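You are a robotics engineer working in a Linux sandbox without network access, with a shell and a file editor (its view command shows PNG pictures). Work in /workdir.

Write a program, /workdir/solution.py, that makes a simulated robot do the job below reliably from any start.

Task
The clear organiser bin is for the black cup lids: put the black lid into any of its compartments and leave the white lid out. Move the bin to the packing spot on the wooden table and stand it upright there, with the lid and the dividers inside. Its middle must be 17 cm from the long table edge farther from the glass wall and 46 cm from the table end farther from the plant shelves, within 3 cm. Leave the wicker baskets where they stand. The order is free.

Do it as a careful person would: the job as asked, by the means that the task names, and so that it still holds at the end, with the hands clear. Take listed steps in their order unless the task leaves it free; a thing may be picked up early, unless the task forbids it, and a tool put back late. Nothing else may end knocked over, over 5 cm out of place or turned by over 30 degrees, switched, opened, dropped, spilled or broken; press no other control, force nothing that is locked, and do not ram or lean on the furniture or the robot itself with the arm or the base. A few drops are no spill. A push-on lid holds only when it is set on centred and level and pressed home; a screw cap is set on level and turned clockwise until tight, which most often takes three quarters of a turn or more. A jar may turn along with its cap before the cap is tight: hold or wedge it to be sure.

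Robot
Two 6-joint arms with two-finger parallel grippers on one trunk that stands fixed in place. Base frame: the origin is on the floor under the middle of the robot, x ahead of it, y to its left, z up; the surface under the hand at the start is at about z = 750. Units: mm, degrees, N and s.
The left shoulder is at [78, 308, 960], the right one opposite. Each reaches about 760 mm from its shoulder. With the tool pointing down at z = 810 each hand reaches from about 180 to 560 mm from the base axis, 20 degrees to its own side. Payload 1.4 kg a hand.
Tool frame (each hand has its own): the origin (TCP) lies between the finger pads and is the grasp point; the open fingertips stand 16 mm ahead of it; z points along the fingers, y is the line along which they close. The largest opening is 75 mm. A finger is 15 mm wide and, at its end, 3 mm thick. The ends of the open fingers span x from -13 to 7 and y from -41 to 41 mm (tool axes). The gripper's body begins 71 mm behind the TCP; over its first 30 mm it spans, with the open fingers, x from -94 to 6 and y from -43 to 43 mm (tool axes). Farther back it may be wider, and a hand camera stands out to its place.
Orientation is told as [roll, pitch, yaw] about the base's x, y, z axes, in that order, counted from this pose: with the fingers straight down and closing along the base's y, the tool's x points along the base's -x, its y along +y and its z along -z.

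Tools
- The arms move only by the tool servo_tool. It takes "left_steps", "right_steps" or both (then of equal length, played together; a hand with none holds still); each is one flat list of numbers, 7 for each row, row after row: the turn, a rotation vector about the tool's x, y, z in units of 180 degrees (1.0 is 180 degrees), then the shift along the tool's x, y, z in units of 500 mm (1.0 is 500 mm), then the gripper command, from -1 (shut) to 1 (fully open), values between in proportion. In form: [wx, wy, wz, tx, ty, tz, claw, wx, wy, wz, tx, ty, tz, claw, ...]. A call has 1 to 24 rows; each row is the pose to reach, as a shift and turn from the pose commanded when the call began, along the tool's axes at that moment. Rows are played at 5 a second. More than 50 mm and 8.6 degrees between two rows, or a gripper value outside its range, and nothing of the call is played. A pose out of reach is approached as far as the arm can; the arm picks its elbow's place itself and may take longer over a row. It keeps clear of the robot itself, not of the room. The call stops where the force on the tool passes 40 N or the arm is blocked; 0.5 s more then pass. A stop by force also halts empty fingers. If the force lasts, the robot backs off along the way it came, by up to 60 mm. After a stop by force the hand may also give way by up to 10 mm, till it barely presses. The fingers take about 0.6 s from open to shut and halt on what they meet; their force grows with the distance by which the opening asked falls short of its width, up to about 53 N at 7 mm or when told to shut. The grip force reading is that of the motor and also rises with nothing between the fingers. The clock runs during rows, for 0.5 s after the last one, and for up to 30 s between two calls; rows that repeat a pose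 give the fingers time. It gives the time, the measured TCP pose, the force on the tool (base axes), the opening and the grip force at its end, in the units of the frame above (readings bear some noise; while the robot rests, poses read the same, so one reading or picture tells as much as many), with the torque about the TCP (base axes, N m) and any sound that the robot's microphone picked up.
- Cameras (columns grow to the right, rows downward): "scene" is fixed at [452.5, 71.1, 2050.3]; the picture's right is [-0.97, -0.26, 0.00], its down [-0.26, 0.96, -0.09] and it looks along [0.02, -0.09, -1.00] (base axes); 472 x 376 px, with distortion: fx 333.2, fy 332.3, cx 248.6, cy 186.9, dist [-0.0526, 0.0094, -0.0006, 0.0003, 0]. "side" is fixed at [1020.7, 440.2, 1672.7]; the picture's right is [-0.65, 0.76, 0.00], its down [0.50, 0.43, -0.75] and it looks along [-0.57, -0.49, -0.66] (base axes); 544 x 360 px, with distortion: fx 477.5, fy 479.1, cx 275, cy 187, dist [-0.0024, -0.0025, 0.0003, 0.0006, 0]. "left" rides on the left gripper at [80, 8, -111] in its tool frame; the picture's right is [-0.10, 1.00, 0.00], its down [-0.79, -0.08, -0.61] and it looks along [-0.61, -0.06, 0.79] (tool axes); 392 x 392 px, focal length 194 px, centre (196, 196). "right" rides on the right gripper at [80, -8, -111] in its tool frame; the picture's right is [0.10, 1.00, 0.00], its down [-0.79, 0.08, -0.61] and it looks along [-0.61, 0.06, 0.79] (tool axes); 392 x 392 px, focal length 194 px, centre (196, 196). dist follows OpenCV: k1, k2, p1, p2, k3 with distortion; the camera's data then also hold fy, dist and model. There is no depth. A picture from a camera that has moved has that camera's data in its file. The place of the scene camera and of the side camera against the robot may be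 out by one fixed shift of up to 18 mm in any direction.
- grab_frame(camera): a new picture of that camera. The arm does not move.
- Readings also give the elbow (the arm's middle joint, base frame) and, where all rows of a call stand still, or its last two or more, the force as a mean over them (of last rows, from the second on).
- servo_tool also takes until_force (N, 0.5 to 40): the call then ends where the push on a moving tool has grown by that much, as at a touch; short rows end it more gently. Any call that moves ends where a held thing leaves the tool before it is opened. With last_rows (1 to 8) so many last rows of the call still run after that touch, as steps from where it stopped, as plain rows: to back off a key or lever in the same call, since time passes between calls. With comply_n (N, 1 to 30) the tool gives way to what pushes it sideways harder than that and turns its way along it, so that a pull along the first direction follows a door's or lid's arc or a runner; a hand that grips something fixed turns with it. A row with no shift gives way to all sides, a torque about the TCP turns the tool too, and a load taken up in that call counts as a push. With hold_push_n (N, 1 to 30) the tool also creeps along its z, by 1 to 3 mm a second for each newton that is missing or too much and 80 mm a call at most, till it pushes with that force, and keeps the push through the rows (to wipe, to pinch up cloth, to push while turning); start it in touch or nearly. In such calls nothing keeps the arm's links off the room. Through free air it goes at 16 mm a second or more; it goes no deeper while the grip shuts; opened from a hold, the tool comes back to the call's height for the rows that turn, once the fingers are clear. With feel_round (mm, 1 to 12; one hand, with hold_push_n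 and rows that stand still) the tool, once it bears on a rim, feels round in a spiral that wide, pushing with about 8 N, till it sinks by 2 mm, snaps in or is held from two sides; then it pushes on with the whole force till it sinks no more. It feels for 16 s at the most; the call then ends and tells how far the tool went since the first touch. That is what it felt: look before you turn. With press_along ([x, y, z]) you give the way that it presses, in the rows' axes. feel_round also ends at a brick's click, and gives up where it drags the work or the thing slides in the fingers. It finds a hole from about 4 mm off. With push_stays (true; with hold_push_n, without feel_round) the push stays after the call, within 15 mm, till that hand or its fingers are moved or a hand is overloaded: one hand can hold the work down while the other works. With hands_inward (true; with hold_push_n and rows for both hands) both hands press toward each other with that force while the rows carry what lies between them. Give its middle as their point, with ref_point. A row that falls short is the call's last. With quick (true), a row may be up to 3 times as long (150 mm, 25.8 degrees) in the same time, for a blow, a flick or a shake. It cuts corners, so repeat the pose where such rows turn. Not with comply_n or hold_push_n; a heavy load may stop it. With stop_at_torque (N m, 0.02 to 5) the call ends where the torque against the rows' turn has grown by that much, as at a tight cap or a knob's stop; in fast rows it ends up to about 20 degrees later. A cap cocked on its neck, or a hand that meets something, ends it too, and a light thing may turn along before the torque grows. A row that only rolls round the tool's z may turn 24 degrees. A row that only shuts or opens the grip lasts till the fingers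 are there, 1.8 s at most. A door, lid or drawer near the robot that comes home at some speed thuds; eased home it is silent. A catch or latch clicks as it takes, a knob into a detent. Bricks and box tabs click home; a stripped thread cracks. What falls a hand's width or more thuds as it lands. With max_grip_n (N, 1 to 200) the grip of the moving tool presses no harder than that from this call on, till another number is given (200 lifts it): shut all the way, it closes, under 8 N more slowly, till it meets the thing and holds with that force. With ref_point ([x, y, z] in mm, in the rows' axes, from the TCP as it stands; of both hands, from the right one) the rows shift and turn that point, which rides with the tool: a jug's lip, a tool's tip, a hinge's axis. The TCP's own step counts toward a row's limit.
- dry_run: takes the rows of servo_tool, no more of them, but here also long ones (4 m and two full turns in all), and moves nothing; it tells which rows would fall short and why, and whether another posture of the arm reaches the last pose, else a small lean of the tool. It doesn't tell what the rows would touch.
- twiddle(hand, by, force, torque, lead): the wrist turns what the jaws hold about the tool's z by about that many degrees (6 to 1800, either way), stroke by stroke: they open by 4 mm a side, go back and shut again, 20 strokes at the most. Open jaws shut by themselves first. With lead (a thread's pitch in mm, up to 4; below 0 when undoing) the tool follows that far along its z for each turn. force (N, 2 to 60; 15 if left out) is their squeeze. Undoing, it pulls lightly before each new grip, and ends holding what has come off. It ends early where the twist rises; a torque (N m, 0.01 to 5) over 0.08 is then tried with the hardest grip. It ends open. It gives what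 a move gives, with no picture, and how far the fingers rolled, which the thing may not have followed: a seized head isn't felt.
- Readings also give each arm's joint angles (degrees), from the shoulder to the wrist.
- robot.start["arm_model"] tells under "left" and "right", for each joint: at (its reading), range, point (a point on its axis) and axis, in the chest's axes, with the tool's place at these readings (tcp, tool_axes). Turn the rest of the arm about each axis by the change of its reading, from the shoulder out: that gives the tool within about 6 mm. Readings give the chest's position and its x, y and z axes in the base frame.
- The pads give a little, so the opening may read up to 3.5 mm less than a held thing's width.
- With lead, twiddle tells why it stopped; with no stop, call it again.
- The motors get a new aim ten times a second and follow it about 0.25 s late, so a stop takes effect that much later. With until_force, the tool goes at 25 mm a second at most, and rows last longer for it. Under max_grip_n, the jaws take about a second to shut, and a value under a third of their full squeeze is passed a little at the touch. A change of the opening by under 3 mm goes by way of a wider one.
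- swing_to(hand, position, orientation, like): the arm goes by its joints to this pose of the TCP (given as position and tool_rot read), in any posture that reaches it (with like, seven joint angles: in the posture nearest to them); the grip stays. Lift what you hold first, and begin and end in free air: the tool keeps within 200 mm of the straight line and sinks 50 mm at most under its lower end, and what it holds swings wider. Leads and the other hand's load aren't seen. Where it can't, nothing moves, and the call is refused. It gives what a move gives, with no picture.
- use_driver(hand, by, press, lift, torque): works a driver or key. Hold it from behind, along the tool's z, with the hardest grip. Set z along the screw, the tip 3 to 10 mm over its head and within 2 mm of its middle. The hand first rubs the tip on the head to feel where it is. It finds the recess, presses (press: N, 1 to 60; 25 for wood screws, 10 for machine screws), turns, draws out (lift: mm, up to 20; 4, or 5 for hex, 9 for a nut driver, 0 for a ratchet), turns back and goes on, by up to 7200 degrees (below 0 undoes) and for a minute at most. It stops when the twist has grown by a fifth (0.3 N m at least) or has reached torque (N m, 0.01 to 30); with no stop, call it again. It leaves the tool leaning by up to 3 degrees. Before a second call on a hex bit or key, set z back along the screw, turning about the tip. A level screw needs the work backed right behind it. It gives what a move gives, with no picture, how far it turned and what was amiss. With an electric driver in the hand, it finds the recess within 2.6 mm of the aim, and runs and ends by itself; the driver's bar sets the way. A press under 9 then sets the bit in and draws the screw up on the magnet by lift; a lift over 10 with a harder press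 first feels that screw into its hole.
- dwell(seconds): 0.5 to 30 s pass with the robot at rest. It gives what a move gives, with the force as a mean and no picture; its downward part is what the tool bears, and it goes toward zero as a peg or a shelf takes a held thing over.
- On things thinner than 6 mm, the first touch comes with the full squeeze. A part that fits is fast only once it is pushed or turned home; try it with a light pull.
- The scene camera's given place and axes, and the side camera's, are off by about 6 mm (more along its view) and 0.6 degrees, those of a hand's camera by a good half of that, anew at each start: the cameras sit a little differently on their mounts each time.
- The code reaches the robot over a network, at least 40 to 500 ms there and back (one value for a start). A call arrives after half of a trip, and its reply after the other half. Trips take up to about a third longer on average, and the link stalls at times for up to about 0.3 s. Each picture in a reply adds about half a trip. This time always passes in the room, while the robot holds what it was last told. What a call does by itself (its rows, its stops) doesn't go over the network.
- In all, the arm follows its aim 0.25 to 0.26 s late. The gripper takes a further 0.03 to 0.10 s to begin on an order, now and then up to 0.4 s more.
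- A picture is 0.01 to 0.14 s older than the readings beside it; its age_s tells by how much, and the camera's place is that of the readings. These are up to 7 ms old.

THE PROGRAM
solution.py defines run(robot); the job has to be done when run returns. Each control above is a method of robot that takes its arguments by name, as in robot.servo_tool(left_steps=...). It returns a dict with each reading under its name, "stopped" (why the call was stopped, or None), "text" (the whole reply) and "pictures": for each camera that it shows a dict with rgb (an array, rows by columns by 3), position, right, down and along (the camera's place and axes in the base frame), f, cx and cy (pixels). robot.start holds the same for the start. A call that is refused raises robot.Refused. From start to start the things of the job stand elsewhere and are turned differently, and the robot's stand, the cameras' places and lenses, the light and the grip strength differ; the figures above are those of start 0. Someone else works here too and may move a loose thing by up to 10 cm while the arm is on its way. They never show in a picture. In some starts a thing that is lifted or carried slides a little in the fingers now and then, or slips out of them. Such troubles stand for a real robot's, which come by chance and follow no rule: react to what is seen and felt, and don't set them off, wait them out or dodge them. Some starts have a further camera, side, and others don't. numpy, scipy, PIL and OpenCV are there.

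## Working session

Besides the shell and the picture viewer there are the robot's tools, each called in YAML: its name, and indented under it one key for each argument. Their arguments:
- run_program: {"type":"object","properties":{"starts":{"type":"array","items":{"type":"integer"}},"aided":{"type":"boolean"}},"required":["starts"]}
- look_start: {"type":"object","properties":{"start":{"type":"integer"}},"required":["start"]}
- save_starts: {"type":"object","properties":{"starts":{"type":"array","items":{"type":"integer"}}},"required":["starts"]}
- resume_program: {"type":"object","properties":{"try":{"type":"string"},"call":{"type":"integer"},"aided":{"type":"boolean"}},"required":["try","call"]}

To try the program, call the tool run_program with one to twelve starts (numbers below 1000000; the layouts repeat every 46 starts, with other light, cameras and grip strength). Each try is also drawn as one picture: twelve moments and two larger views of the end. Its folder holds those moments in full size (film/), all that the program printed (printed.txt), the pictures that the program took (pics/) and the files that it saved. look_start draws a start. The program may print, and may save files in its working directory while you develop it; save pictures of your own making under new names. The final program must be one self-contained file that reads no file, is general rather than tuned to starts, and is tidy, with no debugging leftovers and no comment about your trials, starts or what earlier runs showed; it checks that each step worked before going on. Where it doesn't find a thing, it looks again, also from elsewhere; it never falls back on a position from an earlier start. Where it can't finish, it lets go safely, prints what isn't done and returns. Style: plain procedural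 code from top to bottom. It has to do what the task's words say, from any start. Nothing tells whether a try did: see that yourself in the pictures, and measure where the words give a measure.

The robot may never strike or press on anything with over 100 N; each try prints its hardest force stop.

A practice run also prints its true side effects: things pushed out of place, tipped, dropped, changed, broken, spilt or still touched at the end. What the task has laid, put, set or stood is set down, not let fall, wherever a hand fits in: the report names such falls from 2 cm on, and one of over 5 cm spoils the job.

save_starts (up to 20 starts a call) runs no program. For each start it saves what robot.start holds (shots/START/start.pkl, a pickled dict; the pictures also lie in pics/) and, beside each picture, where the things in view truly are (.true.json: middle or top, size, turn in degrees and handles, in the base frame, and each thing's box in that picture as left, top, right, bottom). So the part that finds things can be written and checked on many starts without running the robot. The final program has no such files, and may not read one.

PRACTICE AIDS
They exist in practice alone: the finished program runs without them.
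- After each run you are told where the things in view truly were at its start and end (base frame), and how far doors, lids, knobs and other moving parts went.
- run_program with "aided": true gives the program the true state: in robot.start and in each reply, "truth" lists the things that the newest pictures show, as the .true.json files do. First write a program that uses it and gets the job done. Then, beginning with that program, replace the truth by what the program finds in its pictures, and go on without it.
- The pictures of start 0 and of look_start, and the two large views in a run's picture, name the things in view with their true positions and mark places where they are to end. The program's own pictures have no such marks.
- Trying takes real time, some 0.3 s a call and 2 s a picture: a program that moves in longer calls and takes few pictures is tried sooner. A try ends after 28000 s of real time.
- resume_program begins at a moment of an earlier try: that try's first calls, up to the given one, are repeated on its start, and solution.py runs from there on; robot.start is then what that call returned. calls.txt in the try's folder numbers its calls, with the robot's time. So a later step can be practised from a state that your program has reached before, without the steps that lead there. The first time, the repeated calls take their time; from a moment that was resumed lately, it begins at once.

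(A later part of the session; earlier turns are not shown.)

View /workdir/v/a.png

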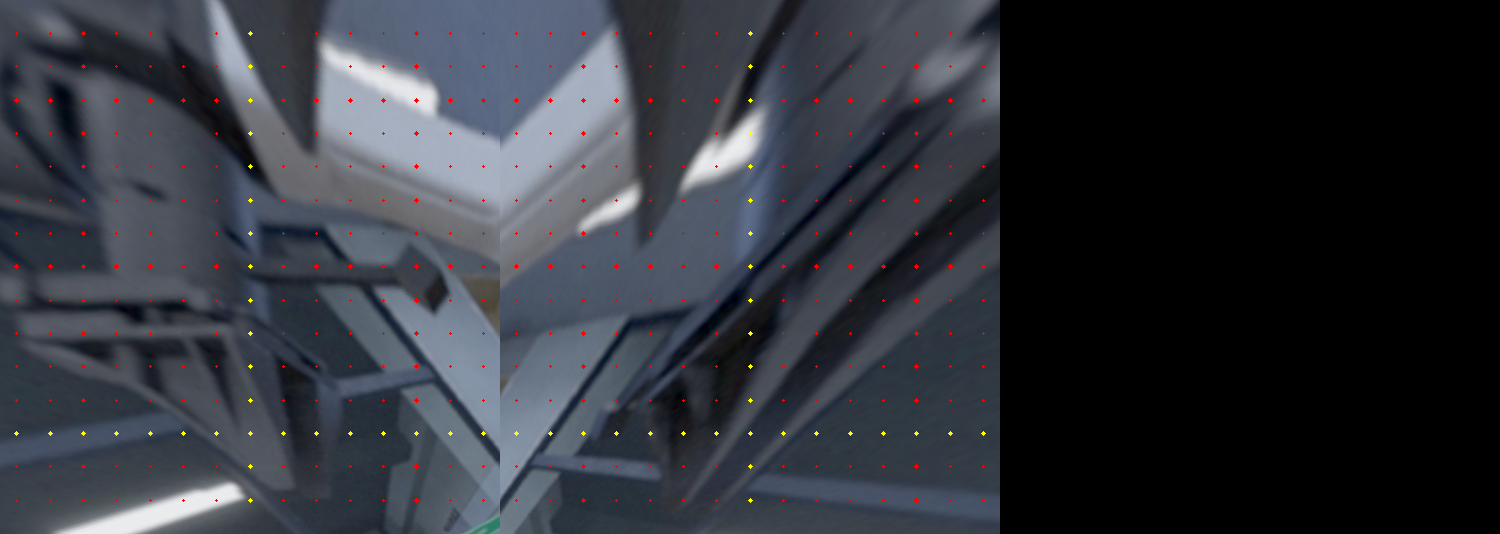

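```bash
cd /workdir && ls && wc -l main.py tail.py && sed -n 1,400p main.py
```

```text
dev.py
e1.py
e2.py
e3.py
e4.py
e5.py
lg.sh
lib0.py
main.py
main_v1.py
mk.sh
mont.py
o.txt
pics
resume.py
runs
shots
show.py
showg.py
solution.py
start0
summ.py
t1.py
t10.py
t11.py
t12.py
t13.py
t14.py
t15.py
t16.py
t17.py
t18.py
t19.py
t2.py
t20.py
t21.py
t22.py
t23.py
t24.py
t3.py
t30.py
t31.py
t32.py
t33.py
t34.py
t35.py
t36.py
t37.py
t38.py
t39.py
t4.py
t40.py
t41.py
t42.py
t43.py
t44.py
t5.py
t6.py
t7.py
t8.py
t9.py
tail.py
util.py
v
vis0.py
vis1.py
  899 main.py
   55 tail.py
  954 total
"""Stands the organiser bin on the packing spot and puts the black cup lid into it.

The right hand pinches the bin's low front wall and slides the bin over the table. The lid is wider than
the gripper opens, so the left hand pinches it where it overhangs what it lies on.

Lengths are in mm, angles in degrees. A tool pose is a pair (position, axes). The place of a thing is
[x, y, z, tilt about x, tilt about y, yaw]. The table's x runs away from the robot, towards the glass
wall, and its y to the left, towards the plant shelves.
"""
from types import SimpleNamespace

import cv2
import numpy as np
from scipy.spatial.transform import Rotation

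TABLE_Z = 750.0
SPOT = (170.0, 460.0, 0.0)          # from the table's near right corner
EDGE_ROUNDING = 5.0                 # the table reaches this far beyond the border seen from above

# The bin's bright edges from the middle of its foot, left half; the low wall is at -x.
BIN_EDGES = [
    [(123.5, 0, 176), (123.5, 167, 176), (115, 188, 176), (94, 196.5, 176), (-48, 196.5, 176), (-69, 196, 169),
     (-93, 194, 146), (-112.5, 189, 116), (-123.5, 172, 74), (-123.5, 0, 74)],
    [(-5, 0, 131), (-5, 185, 131)],
    [(111, 60, 131), (-41, 60, 131), (-72, 60, 129), (-100, 60, 113), (-118, 60, 85)]]
# Their straight, level stretches: middle, axis along which they run, length.
BIN_BARS = [((123.5, 0, 176), 1, 320), ((-123.5, 0, 74), 1, 340), ((-5, 0, 131), 1, 360),
            ((25, 196.5, 176), 0, 140), ((25, -196.5, 176), 0, 140), ((30, 60, 131), 0, 160), ((30, -60, 131), 0, 160)]
BIN_FLOOR = 4.0

LID_RADIUS = 46.7
LID_HEIGHT = 18.5
LID_PROFILE = [(LID_RADIUS, 0), (45, 8), (38.5, LID_HEIGHT)]
COVER_THICKNESS = 8.0
COVER_HEIGHT = 103.0                # of the lidded basket
OVERHANG_DEPTH = 17.0               # how far the lid's middle is to lie behind the cover's edge for the pinch
GRIP_DEPTH = 12.0                   # how far the held lid reaches behind the TCP
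RELEASE_PITCH = 54.0

PLATE_FRONT = 165.0                 # of the plate that carries the arms
FULL_OPENING = 75.0
FINGERTIP = 16.0
# Outlines of the open fingertips as the left hand's camera sees them, in the tool's axes.
FINGER_OUTLINES = [
    [(6, -48.2, -13.1), (6, -44.5, 4.4), (6, -42, 16.3), (6, -38.2, 16.3), (-1, -37.5, 13.6), (-3.2, -37.5, 12.7),
     (-10.3, -37.5, 5.7)],
    [(-15.1, 37.5, 2.6), (-7.3, 37.5, 12.2), (-2.1, 37.5, 16.5), (6, 38.2, 16.3), (6, 41.3, 16.3), (6, 43.7, 2.4),
     (6, 45.9, -8.5), (6, 52.7, -25.1)]]
JOINTS = [0, 1, 3, 4, 5, 6]         # the entries of a joint reading that move
JOINT_LAG = np.array([0.2, 0.38, 0.37, 0.3, 0.25, 0.22])
TOOL_DOWN = np.diag([-1.0, 1.0, -1.0])
SIDES = {'left': 1, 'right': -1}
VIEW_AXES = ('right', 'down', 'along')


class Setback(Exception):
    """A step did not work; the job goes on from a fresh look."""


# ---------------------------------------------------------------- geometry

def turn(vector):
    return cv2.Rodrigues(np.radians(np.array(vector, float)))[0]


def turn_vector(axes):
    return np.degrees(Rotation.from_matrix(axes).as_rotvec())


def yawed(angle):
    return turn([0, 0, angle])


def tool_axes(azimuth, pitch, roll=0):
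    """Axes of a tool that points `pitch` below level. With a roll of 90 one finger is above the other."""
    return yawed(azimuth) @ turn([0, pitch - 90, 0]) @ TOOL_DOWN @ yawed(roll)


def axes_of(place):
    return turn([place[3], place[4], 0]) @ yawed(place[5])


def to_base(place, points):
    return place[:3] + np.asarray(points, float) @ axes_of(place).T


def to_local(place, points):
    return (np.asarray(points, float) - place[:3]) @ axes_of(place)


def pose_at(place, point, azimuth, pitch, roll=0):
    return to_base(place, point), axes_of(place) @ tool_axes(azimuth, pitch, roll)


def raised(pose, height):
    return pose[0] + [0, 0, height], pose[1]


def backed(pose, distance):
    return pose[0] - distance * pose[1][:, 2], pose[1]


def points_along(lines, step):
    """Evenly spaced points on polylines, and the directions there."""
    points, directions = [], []
    for line in lines:
        for a, b in zip(np.array(line, float), np.array(line[1:], float)):
            length = np.linalg.norm(b - a)
            count = max(1, round(length / step))
            points += [a + (b - a) * (k + 0.5) / count for k in range(count)]
            directions += [(b - a) / length] * count
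    return np.array(points), np.array(directions)


# ---------------------------------------------------------------- arms

def connect(robot):
    bot = SimpleNamespace(robot=robot, reading=robot.start, aim={}, opening={}, mount={}, table_yaw=0.0,
                          camera_shift={name: np.zeros(3) for name in ('left', 'right', 'scene')}, finger_match=0.0)
    for hand in SIDES:
        position, axes = bot.aim[hand] = tool_pose(bot, hand)
        bot.opening[hand] = FULL_OPENING
        picture = robot.start['pictures'][hand]
        bot.mount[hand] = dict(picture, position=(picture['position'] - position) @ axes,
                               **{name: picture[name] @ axes for name in VIEW_AXES})
    return bot


def tool_pose(bot, hand):
    axes = Rotation.from_euler('xyz', bot.reading[hand + '_tool_rot'], degrees=True).as_matrix() @ TOOL_DOWN
    return np.array(bot.reading[hand + '_position'], float), axes


def arm_chain(bot, hand, angles):
    """The tool's pose at these joint angles, and a point on each joint's axis with its direction."""
    model = bot.robot.start['arm_model'][hand]
    axes, origin = np.eye(3), np.array(bot.robot.start['chest position'], float)
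    points, directions = [], []
    for angle, joint in zip(angles, JOINTS):
        point, direction = np.array(model['point'][joint]), np.array(model['axis'][joint])
        points.append(axes @ point + origin)
        directions.append(axes @ direction)
        step = turn(direction * (angle - model['at'][joint]))
        origin, axes = origin + axes @ (point - step @ point), axes @ step
    pose = axes @ model['tcp'] + origin, axes @ np.array(model['tool_axes']).T
    return pose, np.array(points), np.array(directions)


def shoulder(bot, hand):
    return arm_chain(bot, hand, np.zeros(6))[1][0]


def solve_arm(bot, hand, pose):
    """Joint angles for a pose and their least distance from a limit, which is -1 for a pose out of reach."""
    low, high = np.array(bot.robot.start['arm_model'][hand]['range'])[JOINTS].T
    angles = np.array(bot.reading[hand + '_joint angles'])[JOINTS]
    for _ in range(50):
        (position, axes), points, directions = arm_chain(bot, hand, angles)
        error = np.r_[pose[0] - position, 200 * np.radians(turn_vector(pose[1] @ axes.T))]
        if np.linalg.norm(error) < 0.05:
            return angles, min((angles - low).min(), (high - angles).min())
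        jacobian = np.vstack([np.cross(directions, position - points).T, 200 * directions.T])
        step = np.degrees(np.linalg.solve(jacobian.T @ jacobian + 20 * np.eye(6), jacobian.T @ error))
        angles = np.clip(angles + step * min(1, 20 / np.abs(step).max()), low, high)
    return angles, -1


def joint_path(bot, hand, pose, count):
    """The tool's poses on the way to `pose` when all joints turn evenly."""
    start, goal = solve_arm(bot, hand, bot.aim[hand])[0], solve_arm(bot, hand, pose)[0]
    return [arm_chain(bot, hand, angles)[0] for angles in np.linspace(start, goal, count)]


def steps(bot, hand, poses, openings):
    """The argument that gives servo_tool or dry_run one row for each pose."""
    position, axes = bot.aim[hand]
    rows = [[*turn_vector(axes.T @ pose[1]) / 180, *(pose[0] - position) @ axes / 500, 2 * opening / FULL_OPENING - 1]
            for pose, opening in zip(poses, openings)]
    return {hand + '_steps': np.ravel(rows).tolist()}


def reachable(bot, hand, poses, margin=4):
    """Whether the arm can go through these poses, with room at its joints' limits and clear of the robot itself."""
    if any(solve_arm(bot, hand, pose)[1] < margin for pose in poses):
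        return False
    path = joint_path(bot, hand, poses[0], 8)[1:] + poses[1:]
    return 'fall short' not in bot.robot.dry_run(**steps(bot, hand, path, [bot.opening[hand]] * len(path)))['text']


def first_reachable(bot, hand, poses, purpose):
    for pose in poses:
        if reachable(bot, hand, [pose]):
            return pose
    raise Setback(f'the {hand} hand cannot reach {purpose}')


def play(bot, hand, poses, opening=None, **options):
    """Sends one row for each pose, while the fingers go evenly to `opening`."""
    last = bot.opening[hand] if opening is None else opening
    openings = np.linspace(bot.opening[hand], last, len(poses) + 1)[1:]
    for first in range(0, len(poses), 24):
        part = slice(first, first + 24)
        bot.reading = bot.robot.servo_tool(**steps(bot, hand, poses[part], openings[part]), **options)
        bot.aim[hand], bot.opening[hand] = poses[part][-1], openings[part][-1]
        if bot.reading['stopped'] or 'out of reach' in bot.reading['text']:
            bot.aim[hand] = tool_pose(bot, hand)
            raise Setback(f'the {hand} hand stopped: {bot.reading["stopped"] or "out of reach"}')


def straight(start, end, stride):
    rotation = turn_vector(start[1].T @ end[1])
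    count = int(max(1, np.ceil(np.linalg.norm(end[0] - start[0]) / stride), np.ceil(np.linalg.norm(rotation) / 7.5)))
    return [(start[0] + (end[0] - start[0]) * k / count, start[1] @ turn(rotation * k / count))
            for k in range(1, count + 1)]


def led(bot, hand, pose):
    """The pose to command so that the joints, which stop short by their friction, come to rest at `pose`."""
    now, goal = solve_arm(bot, hand, tool_pose(bot, hand))[0], solve_arm(bot, hand, pose)[0]
    plain = arm_chain(bot, hand, goal)[0]
    ahead = arm_chain(bot, hand, goal + JOINT_LAG * np.clip((goal - now) / 0.2, -1, 1))[0]
    return pose[0] + ahead[0] - plain[0], ahead[1] @ plain[1].T @ pose[1]


def move(bot, hand, pose, stride=35, opening=None, **options):
    """Moves the tool along a straight line, by `stride` in each row."""
    if solve_arm(bot, hand, pose)[1] < 0:
        raise Setback(f'a pose is out of reach of the {hand} hand')
    play(bot, hand, straight(bot.aim[hand], led(bot, hand, pose), stride), opening, **options)


def swing(bot, hand, pose, opening=None):
    """Moves through free air by turning all joints evenly."""
    poses = joint_path(bot, hand, pose, 2)
    while any(len(straight(a, b, 42)) > 1 for a, b in zip(poses, poses[1:])):
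        poses = joint_path(bot, hand, pose, len(poses) + 1)
    play(bot, hand, straight(bot.aim[hand], poses[0], 42)[:-1] + poses, opening)


def set_fingers(bot, hand, opening, **options):
    """Opens or shuts the fingers in place and gives the opening that they come to."""
    bot.opening[hand] = opening
    play(bot, hand, [bot.aim[hand]] * 4, **options)
    return bot.reading[hand + '_opening']


def rise(bot, hand, height=1000.0):
    """Lifts the hand straight up, leaning the tool outwards where the wrist needs it."""
    position, axes = tool_pose(bot, hand)
    if position[2] < height - 20:
        outwards = position - shoulder(bot, hand)
        hinge = np.array([outwards[1], -outwards[0], 0]) / np.hypot(*outwards[:2])
        poses = [(np.r_[position[:2], height], turn(hinge * lean) @ axes) for lean in (0, 10, 20, 30, -10, -20, -30)]
        move(bot, hand, first_reachable(bot, hand, poses, 'a place above the things'), 25)


def park(bot, hand):
    """Brings the hand up and to its own side, out of the scene camera's way.

    Rows are relative, so the move ends with an absolute one, which cancels what they have drifted.
    """
    azimuth = bot.table_yaw + 75 * SIDES[hand]
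    pose = np.r_[shoulder(bot, hand)[:2], 1020] + yawed(azimuth) @ [300, 0, 0], tool_axes(azimuth, 75)
    if np.linalg.norm(pose[0] - bot.aim[hand][0]) > 1:
        rise(bot, hand)
        swing(bot, hand, pose, 0 if hand == 'left' and holds_lid(bot) else FULL_OPENING)
        orientation = Rotation.from_matrix(pose[1] @ TOOL_DOWN).as_euler('xyz', degrees=True)
        bot.reading = bot.robot.swing_to(hand=hand, position=pose[0].tolist(), orientation=orientation.tolist(),
                                         like=list(bot.reading[hand + '_joint angles']))
        bot.aim[hand] = pose


# ---------------------------------------------------------------- pictures

def project(picture, points):
    offset = np.asarray(points, float) - picture['position']
    depth = offset @ picture['along']
    depth = np.where(depth > 1, depth, np.nan)
    x, y = offset @ picture['right'] / depth, offset @ picture['down'] / depth
    if 'dist' in picture:
        k1, k2, p1, p2, k3 = picture['dist']
        r2 = x * x + y * y
        radial = 1 + r2 * (k1 + r2 * (k2 + r2 * k3))
        x, y = (x * radial + 2 * p1 * x * y + p2 * (r2 + 2 * x * x),
                y * radial + 2 * p2 * x * y + p1 * (r2 + 2 * y * y))
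    return np.stack([picture['cx'] + picture['f'] * x, picture['cy'] + picture.get('fy', picture['f']) * y], -1)


def on_level(picture, pixels, z):
    """Where the rays of these pixels meet the height z."""
    matrix = np.array([[picture['f'], 0, picture['cx']], [0, picture.get('fy', picture['f']), picture['cy']], [0, 0, 1]])
    flat = cv2.undistortPoints(np.float64(pixels).reshape(-1, 1, 2), matrix, np.float64(picture.get('dist', [0] * 5)))
    rays = flat[:, :, 0] * picture['right'] + flat[:, :, 1] * picture['down'] + picture['along']
    return picture['position'] + rays * (z - picture['position'][2]) / np.minimum(rays[:, 2:], -1e-3)


def hand_mask(mount, opening):
    """The pixels of a hand's camera that the gripper itself covers."""
    finger = np.array([(7, 0, 17), (7, 5, 17), (-4, 0, 17), (-16, 0, 3), (-50, 0, -55), (7, 0, -72), (7, 29, -62),
                       (7, 29, -72)]) + [0, opening / 2, 0]
    body = [(x, y, z) for x in (7, -94) for y in (-52, 52) for z in (-66, -130)]
    mask = np.zeros(mount['rgb'].shape[:2], np.uint8)
    for part in (finger, finger * [1, -1, 1], body):
        cv2.fillConvexPoly(mask, cv2.convexHull(np.int32(project(mount, part))), 1)
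    return cv2.dilate(mask, np.ones((7, 7))) > 0


def look(bot, camera):
    """A new picture, with the camera's place corrected and with `hidden` marking what the gripper covers."""
    picture = bot.robot.grab_frame(camera=camera)['pictures'][camera]
    if camera == 'scene':
        return dict(picture, position=picture['position'] + bot.camera_shift[camera],
                    hidden=np.zeros(picture['rgb'].shape[:2], bool))
    if camera == 'left' and bot.opening[camera] == FULL_OPENING:
        calibrate_on_fingers(bot, picture)
    mount = dict(bot.mount[camera], position=bot.mount[camera]['position'] + bot.camera_shift[camera])
    return dict(picture, position=picture['position'] + tool_pose(bot, camera)[1] @ bot.camera_shift[camera],
                hidden=hand_mask(mount, bot.reading[camera + '_opening']))


def look_towards(bot, hand, point):
    """A wide view of the table from a hand held high, in the direction of `point`."""
    heading = point - shoulder(bot, hand)
    azimuth = np.degrees(np.arctan2(heading[1], heading[0]))
    position = np.r_[shoulder(bot, hand)[:2], 1100] + yawed(azimuth) @ [250, 0, 0]
    poses = [(position, tool_axes(azimuth, pitch)) for pitch in (68, 62, 56)]
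    swing(bot, hand, first_reachable(bot, hand, poses, 'a view of the table'), 0)
    return look(bot, hand)


def shade(picture, channel):
    """The logarithm of one colour, so that contrasts do not depend on the light; NaN where hidden."""
    image = np.log(cv2.GaussianBlur(picture['rgb'][..., channel].astype(np.float32), (0, 0), 0.7) + 25)
    return np.where(picture.get('hidden', False), np.float32(np.nan), image)


def sample(image, pixels):
    table = np.nan_to_num(pixels, nan=-99).astype(np.float32).reshape(-1, pixels.shape[-2], 2)
    values = cv2.remap(image, table, None, cv2.INTER_LINEAR, borderMode=cv2.BORDER_CONSTANT, borderValue=np.nan)
    return values.reshape(pixels.shape[:-1])


def across(directions):
    return directions[..., ::-1] * [1, -1] / np.linalg.norm(directions, axis=-1, keepdims=True)


def fit_outline(outline, response, guess, spread, reaches, least):
    """Moves a model onto the edges of a picture.

    outline(values) gives the model's pixels and their normals, response(pixels, normals) tells how much the
    picture looks like the edge there, and `spread` how far each value may be from its guess. Gives the values,
    and for each point whether it lies on an edge and whether it is in view.
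    """
    guess = np.array(guess, float)
    values, stiffness = guess.copy(), 1 / np.square(spread)
    for reach in reaches:
        pixels, normals = outline(values)
        offsets = np.arange(-reach, reach + 0.01, 0.25)
        strength = response(pixels[:, None] + offsets[:, None] * normals[:, None], normals[:, None])
        in_view = np.isfinite(strength[:, len(offsets) // 2])
        strength = np.nan_to_num(strength) * (1 - 0.3 * (offsets / reach) ** 2)
        found, gaps = in_view & (strength.max(1) > least), offsets[strength.argmax(1)]
        jacobian = np.nan_to_num([np.sum((outline(values + step)[0] - pixels) * normals, 1) / 0.01
                                  for step in 0.01 * np.eye(len(values))]).T
        change = np.zeros(len(values))
        for sharpness in range(1, 7):
            weights = found / (1 + ((gaps - jacobian @ change) / max(0.5, reach / sharpness)) ** 2) ** 2 / 1.5
            change = np.linalg.solve(jacobian.T @ (weights[:, None] * jacobian) + np.diag(stiffness),
                                     jacobian.T @ (weights * gaps) + stiffness * (guess - values))
        values = values + change
    return values, found & (np.abs(gaps - jacobian @ change) < 1.2), in_view


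def brightening(image):
    return lambda pixels, normals: sample(image, pixels + normals) - sample(image, pixels - normals)


def calibrate_on_fingers(bot, picture):
    """Finds where the left camera sits against its open fingertips, and keeps the clearest measurement."""
    points, directions = points_along(FINGER_OUTLINES, 1.5)

    def outline(shift):
        pixels = project(bot.mount['left'], points - shift)
        return pixels, across(project(bot.mount['left'], points - shift + directions) - pixels)

    shift, matched, _ = fit_outline(outline, brightening(shade(picture, 0)), [0, 0, 0], [5, 5, 6], (12, 8, 4, 2, 2), 0.12)
    if matched.mean() > max(bot.finger_match, 0.6):
        bot.camera_shift['left'], bot.finger_match = shift, matched.mean()


# ---------------------------------------------------------------- finding the table

def table_border(picture):
    """Points round the table top as far as it is seen, and for each whether it is more than the picture's frame."""
    rgb = cv2.GaussianBlur(picture['rgb'].astype(np.float32), (0, 0), 1)
    warmth = rgb[..., 0] - rgb[..., 2]
    level = np.percentile(warmth, 92)
    wood = (warmth > max(0.25 * level, 8)) & (rgb[..., 0] > 0.5 * np.median(rgb[warmth >= level, 0]))
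    wood = cv2.morphologyEx(np.uint8(wood), cv2.MORPH_OPEN, np.ones((3, 3)))
    patches = [contour[:, 0] for contour in cv2.findContours(wood, cv2.RETR_EXTERNAL, cv2.CHAIN_APPROX_NONE)[0]
```

```bash
cd /workdir && sed -n 400,800p main.py
```

```text
    patches = [contour[:, 0] for contour in cv2.findContours(wood, cv2.RETR_EXTERNAL, cv2.CHAIN_APPROX_NONE)[0]
               if cv2.contourArea(contour) > 900]
    if not patches:
        raise Setback('the table is not in view')
    pixels = np.vstack(patches)
    inside = np.all((pixels > 2) & (pixels < np.array(wood.shape[::-1]) - 3), 1)
    return on_level(picture, pixels, TABLE_Z), inside


def outermost_edge(points, real, azimuth):
    """The side of a border that faces away from `azimuth`: its points and the length over which it is seen."""
    depth, along = (points @ yawed(azimuth)).T[:2]
    on_edge = real & (depth < np.percentile(depth, 1) + 18)
    return points[on_edge], 20 * len(set(along[on_edge] // 20))


def find_near_edge(picture):
    """The yaw of the table and the distance of its near edge from the robot."""
    points, real = table_border(picture)
    yaw = max(np.arange(-60, 60.5, 0.5), key=lambda azimuth: len(outermost_edge(points, real, azimuth)[0]))
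    edge, length = outermost_edge(points, real, yaw)
    if length < 250:
        raise Setback('the near edge of the table is not in view')
    depth, along = (edge @ yawed(yaw)).T[:2]
    yaw -= np.degrees(np.polyfit(along, depth, 1)[0])
    return yaw, np.median(edge @ yawed(yaw)[:, 0]) - EDGE_ROUNDING


def find_right_end(picture, yaw, near):
    """Where the right end of the table lies along the table's y, or None."""
    points, real = table_border(picture)
    nearby = np.abs(points @ yawed(yaw)[:, 0] - near - 300) < 350
    if not nearby.any():
        return None
    edge, length = outermost_edge(points[nearby], real[nearby], yaw + 90)
    return np.median(edge @ yawed(yaw)[:, 1]) - EDGE_ROUNDING if length >= 160 else None


# ---------------------------------------------------------------- finding the bin

def search_bin(picture, around, reach, yaws):
    """The place within `reach` where the bin's straight edges best match the bright lines of the picture."""
    image, step, rim = shade(picture, 2), 4, 50
    ticks = step * np.arange(-reach // step - rim, reach // step + rim + 1)
    grid = np.stack(np.meshgrid(ticks, ticks, [0], indexing='ij'), -1)[:, :, 0]
    best, place = -np.inf, None
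    for yaw in yaws:
        centre, score = np.r_[around[:5], around[5] + yaw], 0
        for middle, axis, length in BIN_BARS:
            view = sample(image, project(picture, to_base(centre, grid + middle)))
            line = view - (np.roll(view, 2, 1 - axis) + np.roll(view, -2, 1 - axis)) / 2
            line = cv2.blur(np.clip(np.nan_to_num(line), -0.15, 0.15), np.roll([1, length // step], axis))
            score = score + cv2.dilate(line, np.ones((3, 3)))[rim:-rim, rim:-rim] * np.sqrt(length)
        score = cv2.blur(score, (3, 3))
        if score.max() > best:
            offset = grid[rim:-rim, rim:-rim].reshape(-1, 3)[score.argmax()]
            best, place = score.max(), np.r_[to_base(centre, offset), centre[3:]]
    return place


def fit_bin(picture, guess, spread):
    """The bin's place near `guess`, or None. `spread` is the doubt in height and in tilt."""
    image = shade(picture, 2)
    points, directions = points_along(BIN_EDGES + [np.array(line) * [1, -1, 1] for line in BIN_EDGES], 10)
    distances = np.linalg.norm(to_base(guess, points) - picture['position'], axis=1)
    widths = np.maximum(2, 4.5 * picture['f'] / distances)[:, None, None]

    def outline(place):
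        pixels = project(picture, to_base(place, points))
        return pixels, across(project(picture, to_base(place, points + directions)) - pixels)

    def bright_line(pixels, normals):
        a, b = sample(image, pixels - widths * normals), sample(image, pixels + widths * normals)
        return sample(image, pixels) - 0.75 * np.maximum(a, b) - 0.25 * np.minimum(a, b)

    place, matched, in_view = fit_outline(outline, bright_line, guess, [30, 30, spread[0], spread[1], spread[1], 5],
                                          (12, 9, 6, 4, 3, 2, 2), 0.03)
    lengthwise = np.abs(directions[:, 1]) > 0.7
    clear = all(matched[part].sum() > max(10, 0.5 * in_view[part].sum()) for part in (lengthwise, ~lengthwise))
    return place if clear else None


def find_bin(picture, around, reach, turned, spread):
    """The bin's place within `reach` and `turned` degrees of `around`, or None."""
    return fit_bin(picture, search_bin(picture, around, reach, np.arange(-turned, turned + 1, 4)), spread)


def bin_from_scene(bot, around, reach=130, turned=12):
    return find_bin(look(bot, 'scene'), np.r_[around[:2], TABLE_Z, 0, 0, around[5]], reach, turned, (4, 0.3))


def bin_from_hand(bot, hand, around):
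    """The bin's place as this arm's readings have it, their errors included."""
    place = find_bin(look(bot, hand), around, 60, 12, (15, 4))
    if place is None:
        raise Setback(f'the {hand} hand does not see the bin')
    return place


def follow_bin(picture, box):
    """The bin's place from a closer picture of the same hand."""
    now = fit_bin(picture, box, (10, 2))
    if now is None or np.linalg.norm(now[:3] - box[:3]) > 25:
        raise Setback('the bin is not where it was')
    return now


# ---------------------------------------------------------------- finding the lid

def lid_silhouette(picture, place):
    """Pixels round the lid with their outward normals."""
    angles = np.linspace(0, 2 * np.pi, 72, endpoint=False)
    rings = [np.c_[radius * np.cos(angles), radius * np.sin(angles), z + 0 * angles] for radius, z in LID_PROFILE]
    pixels = project(picture, to_base(place, rings))
    normals = across(np.roll(pixels[1], -1, 0) - np.roll(pixels[1], 1, 0))
    normals *= np.sign(np.sum(normals * (pixels[1] - pixels[1].mean(0))))
    return pixels[np.sum(pixels * normals, -1).argmax(0), np.arange(len(angles))], normals


def lid_shade(picture):
    """A picture in which the black lid is dark, with its small glints removed."""
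    red = cv2.morphologyEx(picture['rgb'][..., 0], cv2.MORPH_OPEN, np.ones((3, 3)))
    return shade(dict(picture, rgb=red[..., None]), 0)


def fit_lid(picture, guess, spread):
    """The lid's place near `guess`, or None."""
    place, matched, in_view = fit_outline(lambda values: lid_silhouette(picture, values), brightening(lid_shade(picture)),
                                          guess, [*spread, spread[-1], 0.01], (16, 12, 8, 5, 3, 2, 2), 0.1)
    return place if matched.sum() > max(16, 0.45 * in_view.sum()) else None


def find_lid(picture, table, heights, least):
    """The place on the table where a ring of the lid's size is darkest against what is round it, or None.

    The lid's flat top may mirror a lamp, so only its rim counts. A full match scores 1; it must pass `least`.
    """
    image, step = lid_shade(picture), 4
    grid = np.stack(np.meshgrid(np.arange(-60, 860, step), np.arange(-60, 1420, step), [0], indexing='ij'), -1)[:, :, 0]
    best, lid = least, None
    for z in heights:
        points = to_base(np.r_[table[:2], z, table[3:]], grid)
        view, score = sample(image, project(picture, points + [0, 0, LID_HEIGHT / 3])), 0
        for angle in range(0, 360, 15):
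            shifts = np.int32(np.round(np.outer([39, 44, 54, 59], yawed(angle)[0, :2]) / step))
            views = [np.roll(view, shift, (0, 1)) for shift in shifts]
            score = score + np.tanh(np.nan_to_num(np.minimum(*views[2:]) - np.minimum(*views[:2])) / 0.3) / 24
        score = np.where(grid[..., 0] > 0, cv2.blur(score, (3, 3)), 0)
        if score.max() > best:
            best, lid = score.max(), np.r_[points.reshape(-1, 3)[score.argmax()], 0, 0, table[5]]
    return lid


def find_cover_edge(picture, lid):
    """How far the lid's middle lies behind the near edge of the basket's cover, and that edge's yaw; or None.

    The edge juts out a little over the basket's white lining, the first whitish line in front of the lid.
    """
    whiteness = shade(picture, 2) - 0.7 * shade(picture, 0)
    depths, yaws = np.arange(-20.0, 200), lid[5] + np.arange(-12, 13)
    grid = np.stack(np.meshgrid(-depths, np.arange(-200, 201, 5), [-COVER_THICKNESS], indexing='ij'), -1)[:, :, 0]
    beside_lid = np.linalg.norm(grid, axis=2) > LID_RADIUS + 12
    scores = []
    for yaw in yaws:
        view = np.where(beside_lid, sample(whiteness, project(picture, to_base(np.r_[lid[:5], yaw], grid))), np.nan)
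        score = np.clip(np.nan_to_num(view[4:] - view[:-4]), -0.4, 0.4).sum(1)
        scores.append(np.convolve(score, [0.25, 0.5, 0.25], 'same'))
    scores = np.array(scores)
    clear = np.flatnonzero(scores.max(0) > 2.4)
    if len(clear) == 0:
        return None
    nearest = scores[:, :clear[0] + 22]
    row, column = np.unravel_index(nearest.argmax(), nearest.shape)
    return depths[2 + column] + 3, yaws[row]


# ---------------------------------------------------------------- the table and the bin

def survey(bot):
    """Clears the view and gives the place of the table's near right corner."""
    for hand in SIDES:
        rise(bot, hand)
    bot.table_yaw, near = find_near_edge(look(bot, 'scene'))
    for hand in SIDES:
        park(bot, hand)
    middle = np.r_[yawed(bot.table_yaw) @ [near + 350, -200, TABLE_Z], 0, 0, bot.table_yaw]
    box = find_bin(look(bot, 'scene'), middle, 450, 24, (10, 0.3))
    if box is None:
        raise Setback('the bin is not in view')
    bot.camera_shift['scene'] = bot.camera_shift['scene'] + [0, 0, TABLE_Z - box[2]]
    box[2] = TABLE_Z
    picture = look(bot, 'scene')
    yaw, near = find_near_edge(picture)
    end = find_right_end(picture, yaw, near)
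    if end is None:
        end = right_end_from_hand(bot, box, yaw, near)
    return np.r_[yawed(yaw) @ [near, end, TABLE_Z], 0, 0, yaw]


def right_end_from_hand(bot, box, yaw, near):
    """Looks at the table's end together with the bin, whose known place corrects that of the hand's camera."""
    for aside in (200, 300, 100):
        picture = look_towards(bot, 'right', to_base(box, [0, -aside, 0]))
        seen = find_bin(picture, box, 80, 8, (15, 4))
        if seen is not None:
            correction = axes_of(box) @ axes_of(seen).T
            end = find_right_end(dict(picture, position=to_base(box, to_local(seen, picture['position'])),
                                      **{name: correction @ picture[name] for name in VIEW_AXES}), yaw, near)
            if end is not None:
                return end
    raise Setback('the end of the table is not in view')


def wall_grasp(box, roll, height=0, pitch=85):
    return pose_at(box, [-122, 0, 60 + height], 0, pitch, roll)


def clear_of_robot(spot, shift):
    """The spot, turned as far as needed for the bin to stay clear of the robot's plate, which may overhang the table."""
    spot = spot.copy()
    corners = np.array([(-124, 172, 0), (-120, 184, 0), (-112, 190, 0)])
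    while abs(spot[5]) > 2 and to_base(spot, corners * [1, np.sign(spot[5]), 1])[:, 0].min() + shift < PLATE_FRONT + 15:
        spot[5] -= np.sign(spot[5])
    return spot


def slide_bin(bot, box, spot):
    """Pinches the bin's low wall with the right hand and slides the bin to the spot."""
    def margin(roll):
        poses = [wall_grasp(place, roll, height) for place in (box, clear_of_robot(spot, 0)) for height in (0, 70)]
        return min(solve_arm(bot, 'right', pose)[1] for pose in poses)

    roll = max((90, -90), key=margin)
    views = [wall_grasp(box, roll, 170, pitch) for pitch in (75, 65, 55)]
    swing(bot, 'right', first_reachable(bot, 'right', views, 'the bin'), 60)
    seen = bin_from_hand(bot, 'right', box)
    move(bot, 'right', wall_grasp(seen, roll, 70))
    seen = follow_bin(look(bot, 'right'), seen)
    spot = clear_of_robot(spot, seen[0] - box[0])
    move(bot, 'right', wall_grasp(seen, roll), 15)
    if not 1 < set_fingers(bot, 'right', 0) < 9:
        raise Setback("the fingers missed the bin's wall")
    for attempt in range(4):
        now = bin_from_scene(bot, box)
        if now is None and attempt > 0:
            break
        box = box if now is None else now
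        if np.linalg.norm(box[:2] - spot[:2]) < 5:
            break
        position, axes = bot.aim['right'] if attempt else tool_pose(bot, 'right')
        rotation = yawed(0 if attempt else spot[5] - box[5])
        goal = np.r_[spot[:2], 0] + rotation @ (position - np.r_[box[:2], 0]), rotation @ axes
        if not reachable(bot, 'right', [goal], 0.5):
            raise Setback('the right hand cannot follow the bin to its spot')
        play(bot, 'right', straight(bot.aim['right'], goal, 15))
        if bot.reading['right_opening'] < 1:
            raise Setback('the bin slipped out of the fingers')
        box = spot
    let_go_of_bin(bot)


def let_go_of_bin(bot):
    play(bot, 'right', straight(bot.aim['right'], tool_pose(bot, 'right'), 10))
    set_fingers(bot, 'right', 40)
    move(bot, 'right', backed(tool_pose(bot, 'right'), 60), 20)


# ---------------------------------------------------------------- the lid

def inspect_lid(bot, table, lid):
    """Looks at the lid from above with the left hand.

    Gives its place, turned as the cover's edge in front of it, and how far its middle lies behind that edge.
    """
    views = [backed(pose_at(lid, [0, 0, 0], azimuth, pitch, 90), distance)
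             for pitch, distance in ((60, 160), (50, 170), (70, 150), (40, 180)) for azimuth in (0, 20, 40)]
    swing(bot, 'left', first_reachable(bot, 'left', views, 'a view of the lid'), FULL_OPENING)
    picture = look(bot, 'left')
    lid = find_lid(picture, table, TABLE_Z + np.arange(-30, 136, 15), 0.75)
    if lid is not None:
        lid = fit_lid(picture, lid, (20, 20, 20, 3))
    if lid is None:
        raise Setback('the left hand does not see the black lid')
    edge = find_cover_edge(picture, lid)
    if edge is None:
        raise Setback("the left hand does not see the basket's edge")
    return np.r_[lid[:5], edge[1]], edge[0]


def follow_lid(bot, lid, spread=(8, 8, 8, 1.5)):
    """The lid's place from a new picture of the left hand."""
    now = fit_lid(look(bot, 'left'), lid, spread)
    if now is None or np.linalg.norm(now[:2] - lid[:2]) > 16:
        raise Setback('the lid is not where it was')
    return now


def hook_pose(lid, pitch, slack=0.0, height=0.0):
    """The shut hand's pose when it reaches over the lid, with its fingertips `slack` behind it."""
    axes = tool_axes(0, pitch, 90)
    tip = [LID_PROFILE[-1][0] + 3 + 9 / np.tan(np.radians(pitch - 10)) + slack, 0, 9 + height]
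    return pose_at(lid, tip - FINGERTIP * axes[:, 2] + 2 * axes[:, 0], 0, pitch, 90)


def drag_lid(bot, lid, behind_edge):
    """Hooks the fingertips behind the lid and draws it forward till it overhangs the cover's edge."""
    way = behind_edge - OVERHANG_DEPTH
    for pitch in (55, 65, 50, 75, 45, 40, 35):
        if reachable(bot, 'left', [hook_pose(lid, pitch, *point) for point in ((-20, 45), (8, 16), (8, 0), (-way, 0))], 2):
            break
    else:
        raise Setback('the left hand cannot reach behind the lid')
    swing(bot, 'left', hook_pose(lid, pitch, -20, 45), 0)
    lid = follow_lid(bot, lid)
    goal = to_base(lid, [-way, 0, 0])
    for height in (16, 0):
        move(bot, 'left', hook_pose(lid, pitch, 6, height), 8)
        lid = follow_lid(bot, lid, (6, 6, 3, 1))
    hook = to_base(lid, [6, 0, 0])
    for _ in range(10):
        rest, slack = -to_local(lid, goal)[0], to_local(lid, hook)[0]
        if rest < 4 or slack < -25:
            break
        stroke = min(25, rest)
        move(bot, 'left', hook_pose(lid, pitch, slack - stroke), 6)
        hook = to_base(lid, [slack - stroke, 0, 0])
        lid = follow_lid(bot, np.r_[to_base(lid, [min(0, 3 + max(0, slack) - stroke), 0, 0]), lid[3:]], (10, 8, 3, 1))
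    move(bot, 'left', hook_pose(lid, pitch, 3), 6)
    move(bot, 'left', hook_pose(lid, pitch, 0, 45), 12)
    return lid


def pinch_pose(lid, grip, below=5.0, tipped=0.0, opening=FULL_OPENING):
    """The hand's pose with its lower finger `below` the lid's overhang.

    With `tipped` the finger has raised the lid's rim by that angle, and has slid a little farther under it.
    """
    axes, heading, up = tool_axes(grip.azimuth, grip.pitch, 90), yawed(grip.azimuth)[:, 0], np.array([0, 0, 1.0])
    pitch, angle = np.radians([grip.pitch, tipped])
    depth = LID_RADIUS - grip.inset * heading[0]
    tip = np.array([-grip.inset, 0, 0]) - (depth * np.tan(pitch) + below) * up
    tip += 2 * LID_RADIUS * ((1 - np.cos(angle)) * heading + np.sin(angle) * up) + 6 * (angle / pitch) ** 3 * axes[:, 2]
    upwards = np.sin(pitch) * heading + np.cos(pitch) * up
    return pose_at(lid, tip - FINGERTIP * axes[:, 2] + opening / 2 * upwards - axes[:, 0], grip.azimuth, grip.pitch, 90)


def pinch_approach(lid, grip):
    """The poses by which the lower finger comes down in front of the lid and goes under it."""
    before = backed(pinch_pose(lid, grip, 8), 48)
    return [raised(before, 55), before, backed(pinch_pose(lid, grip, 6), 15), pinch_pose(lid, grip)]


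def choose_grip(bot, lid, behind_edge):
    """The straightest and flattest way under the lid that the arm has room for."""
    for azimuth, pitch in [(0, 20), (0, 25), (15, 25), (30, 25), (0, 35), (15, 35), (30, 35), (45, 25), (45, 35), (15, 45),
                           (30, 45), (45, 45), (60, 35), (45, 52), (30, 52)]:
        grip = SimpleNamespace(azimuth=azimuth, pitch=pitch, inset=behind_edge + 7 + 8 * np.sin(np.radians(azimuth)))
        poses = pinch_approach(lid, grip)
        if reachable(bot, 'left', poses + [raised(pose, -4) for pose in poses], 3):
            return grip
    raise Setback('the left hand cannot reach under the lid')


def pinch_lid(bot, lid, behind_edge):
    """Brings the lower finger under the overhang, tips the lid up till it lies on that finger, and shuts the hand."""
    grip = choose_grip(bot, lid, behind_edge)
    swing(bot, 'left', pinch_approach(lid, grip)[0], FULL_OPENING)
    lid = follow_lid(bot, lid)
    try:
        for stage, stride in ((1, 20), (2, 8), (3, 4)):
            move(bot, 'left', pinch_approach(lid, grip)[stage], stride)
            lid = follow_lid(bot, lid)
    except Setback:
        play(bot, 'left', straight(bot.aim['left'], pinch_approach(lid, grip)[1], 8))
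        raise
    arc = [pinch_pose(lid, grip, 0, share * (grip.pitch - 2), FULL_OPENING - share * (FULL_OPENING - 28))
           for share in np.arange(1, 11) / 10]
    play(bot, 'left', [led(bot, 'left', pose) for pose in arc], 28)
    set_fingers(bot, 'left', 0, max_grip_n=30)
    check_lid_held(bot)
    move(bot, 'left', raised(tool_pose(bot, 'left'), 50), 12)
    check_lid_held(bot)


def pick_up_lid(bot, table, lid):
    for _ in range(4):
        lid, behind_edge = inspect_lid(bot, table, lid)
        if behind_edge < OVERHANG_DEPTH + 6:
            return pinch_lid(bot, lid, behind_edge)
        lid = drag_lid(bot, lid, behind_edge)
    raise Setback('the lid does not come to the edge')


def holds_lid(bot):
    return bot.opening['left'] == 0 and 6 < bot.reading['left_opening'] < 26


def check_lid_held(bot):
    if not holds_lid(bot):
        raise Setback('the lid is not in the fingers')
```

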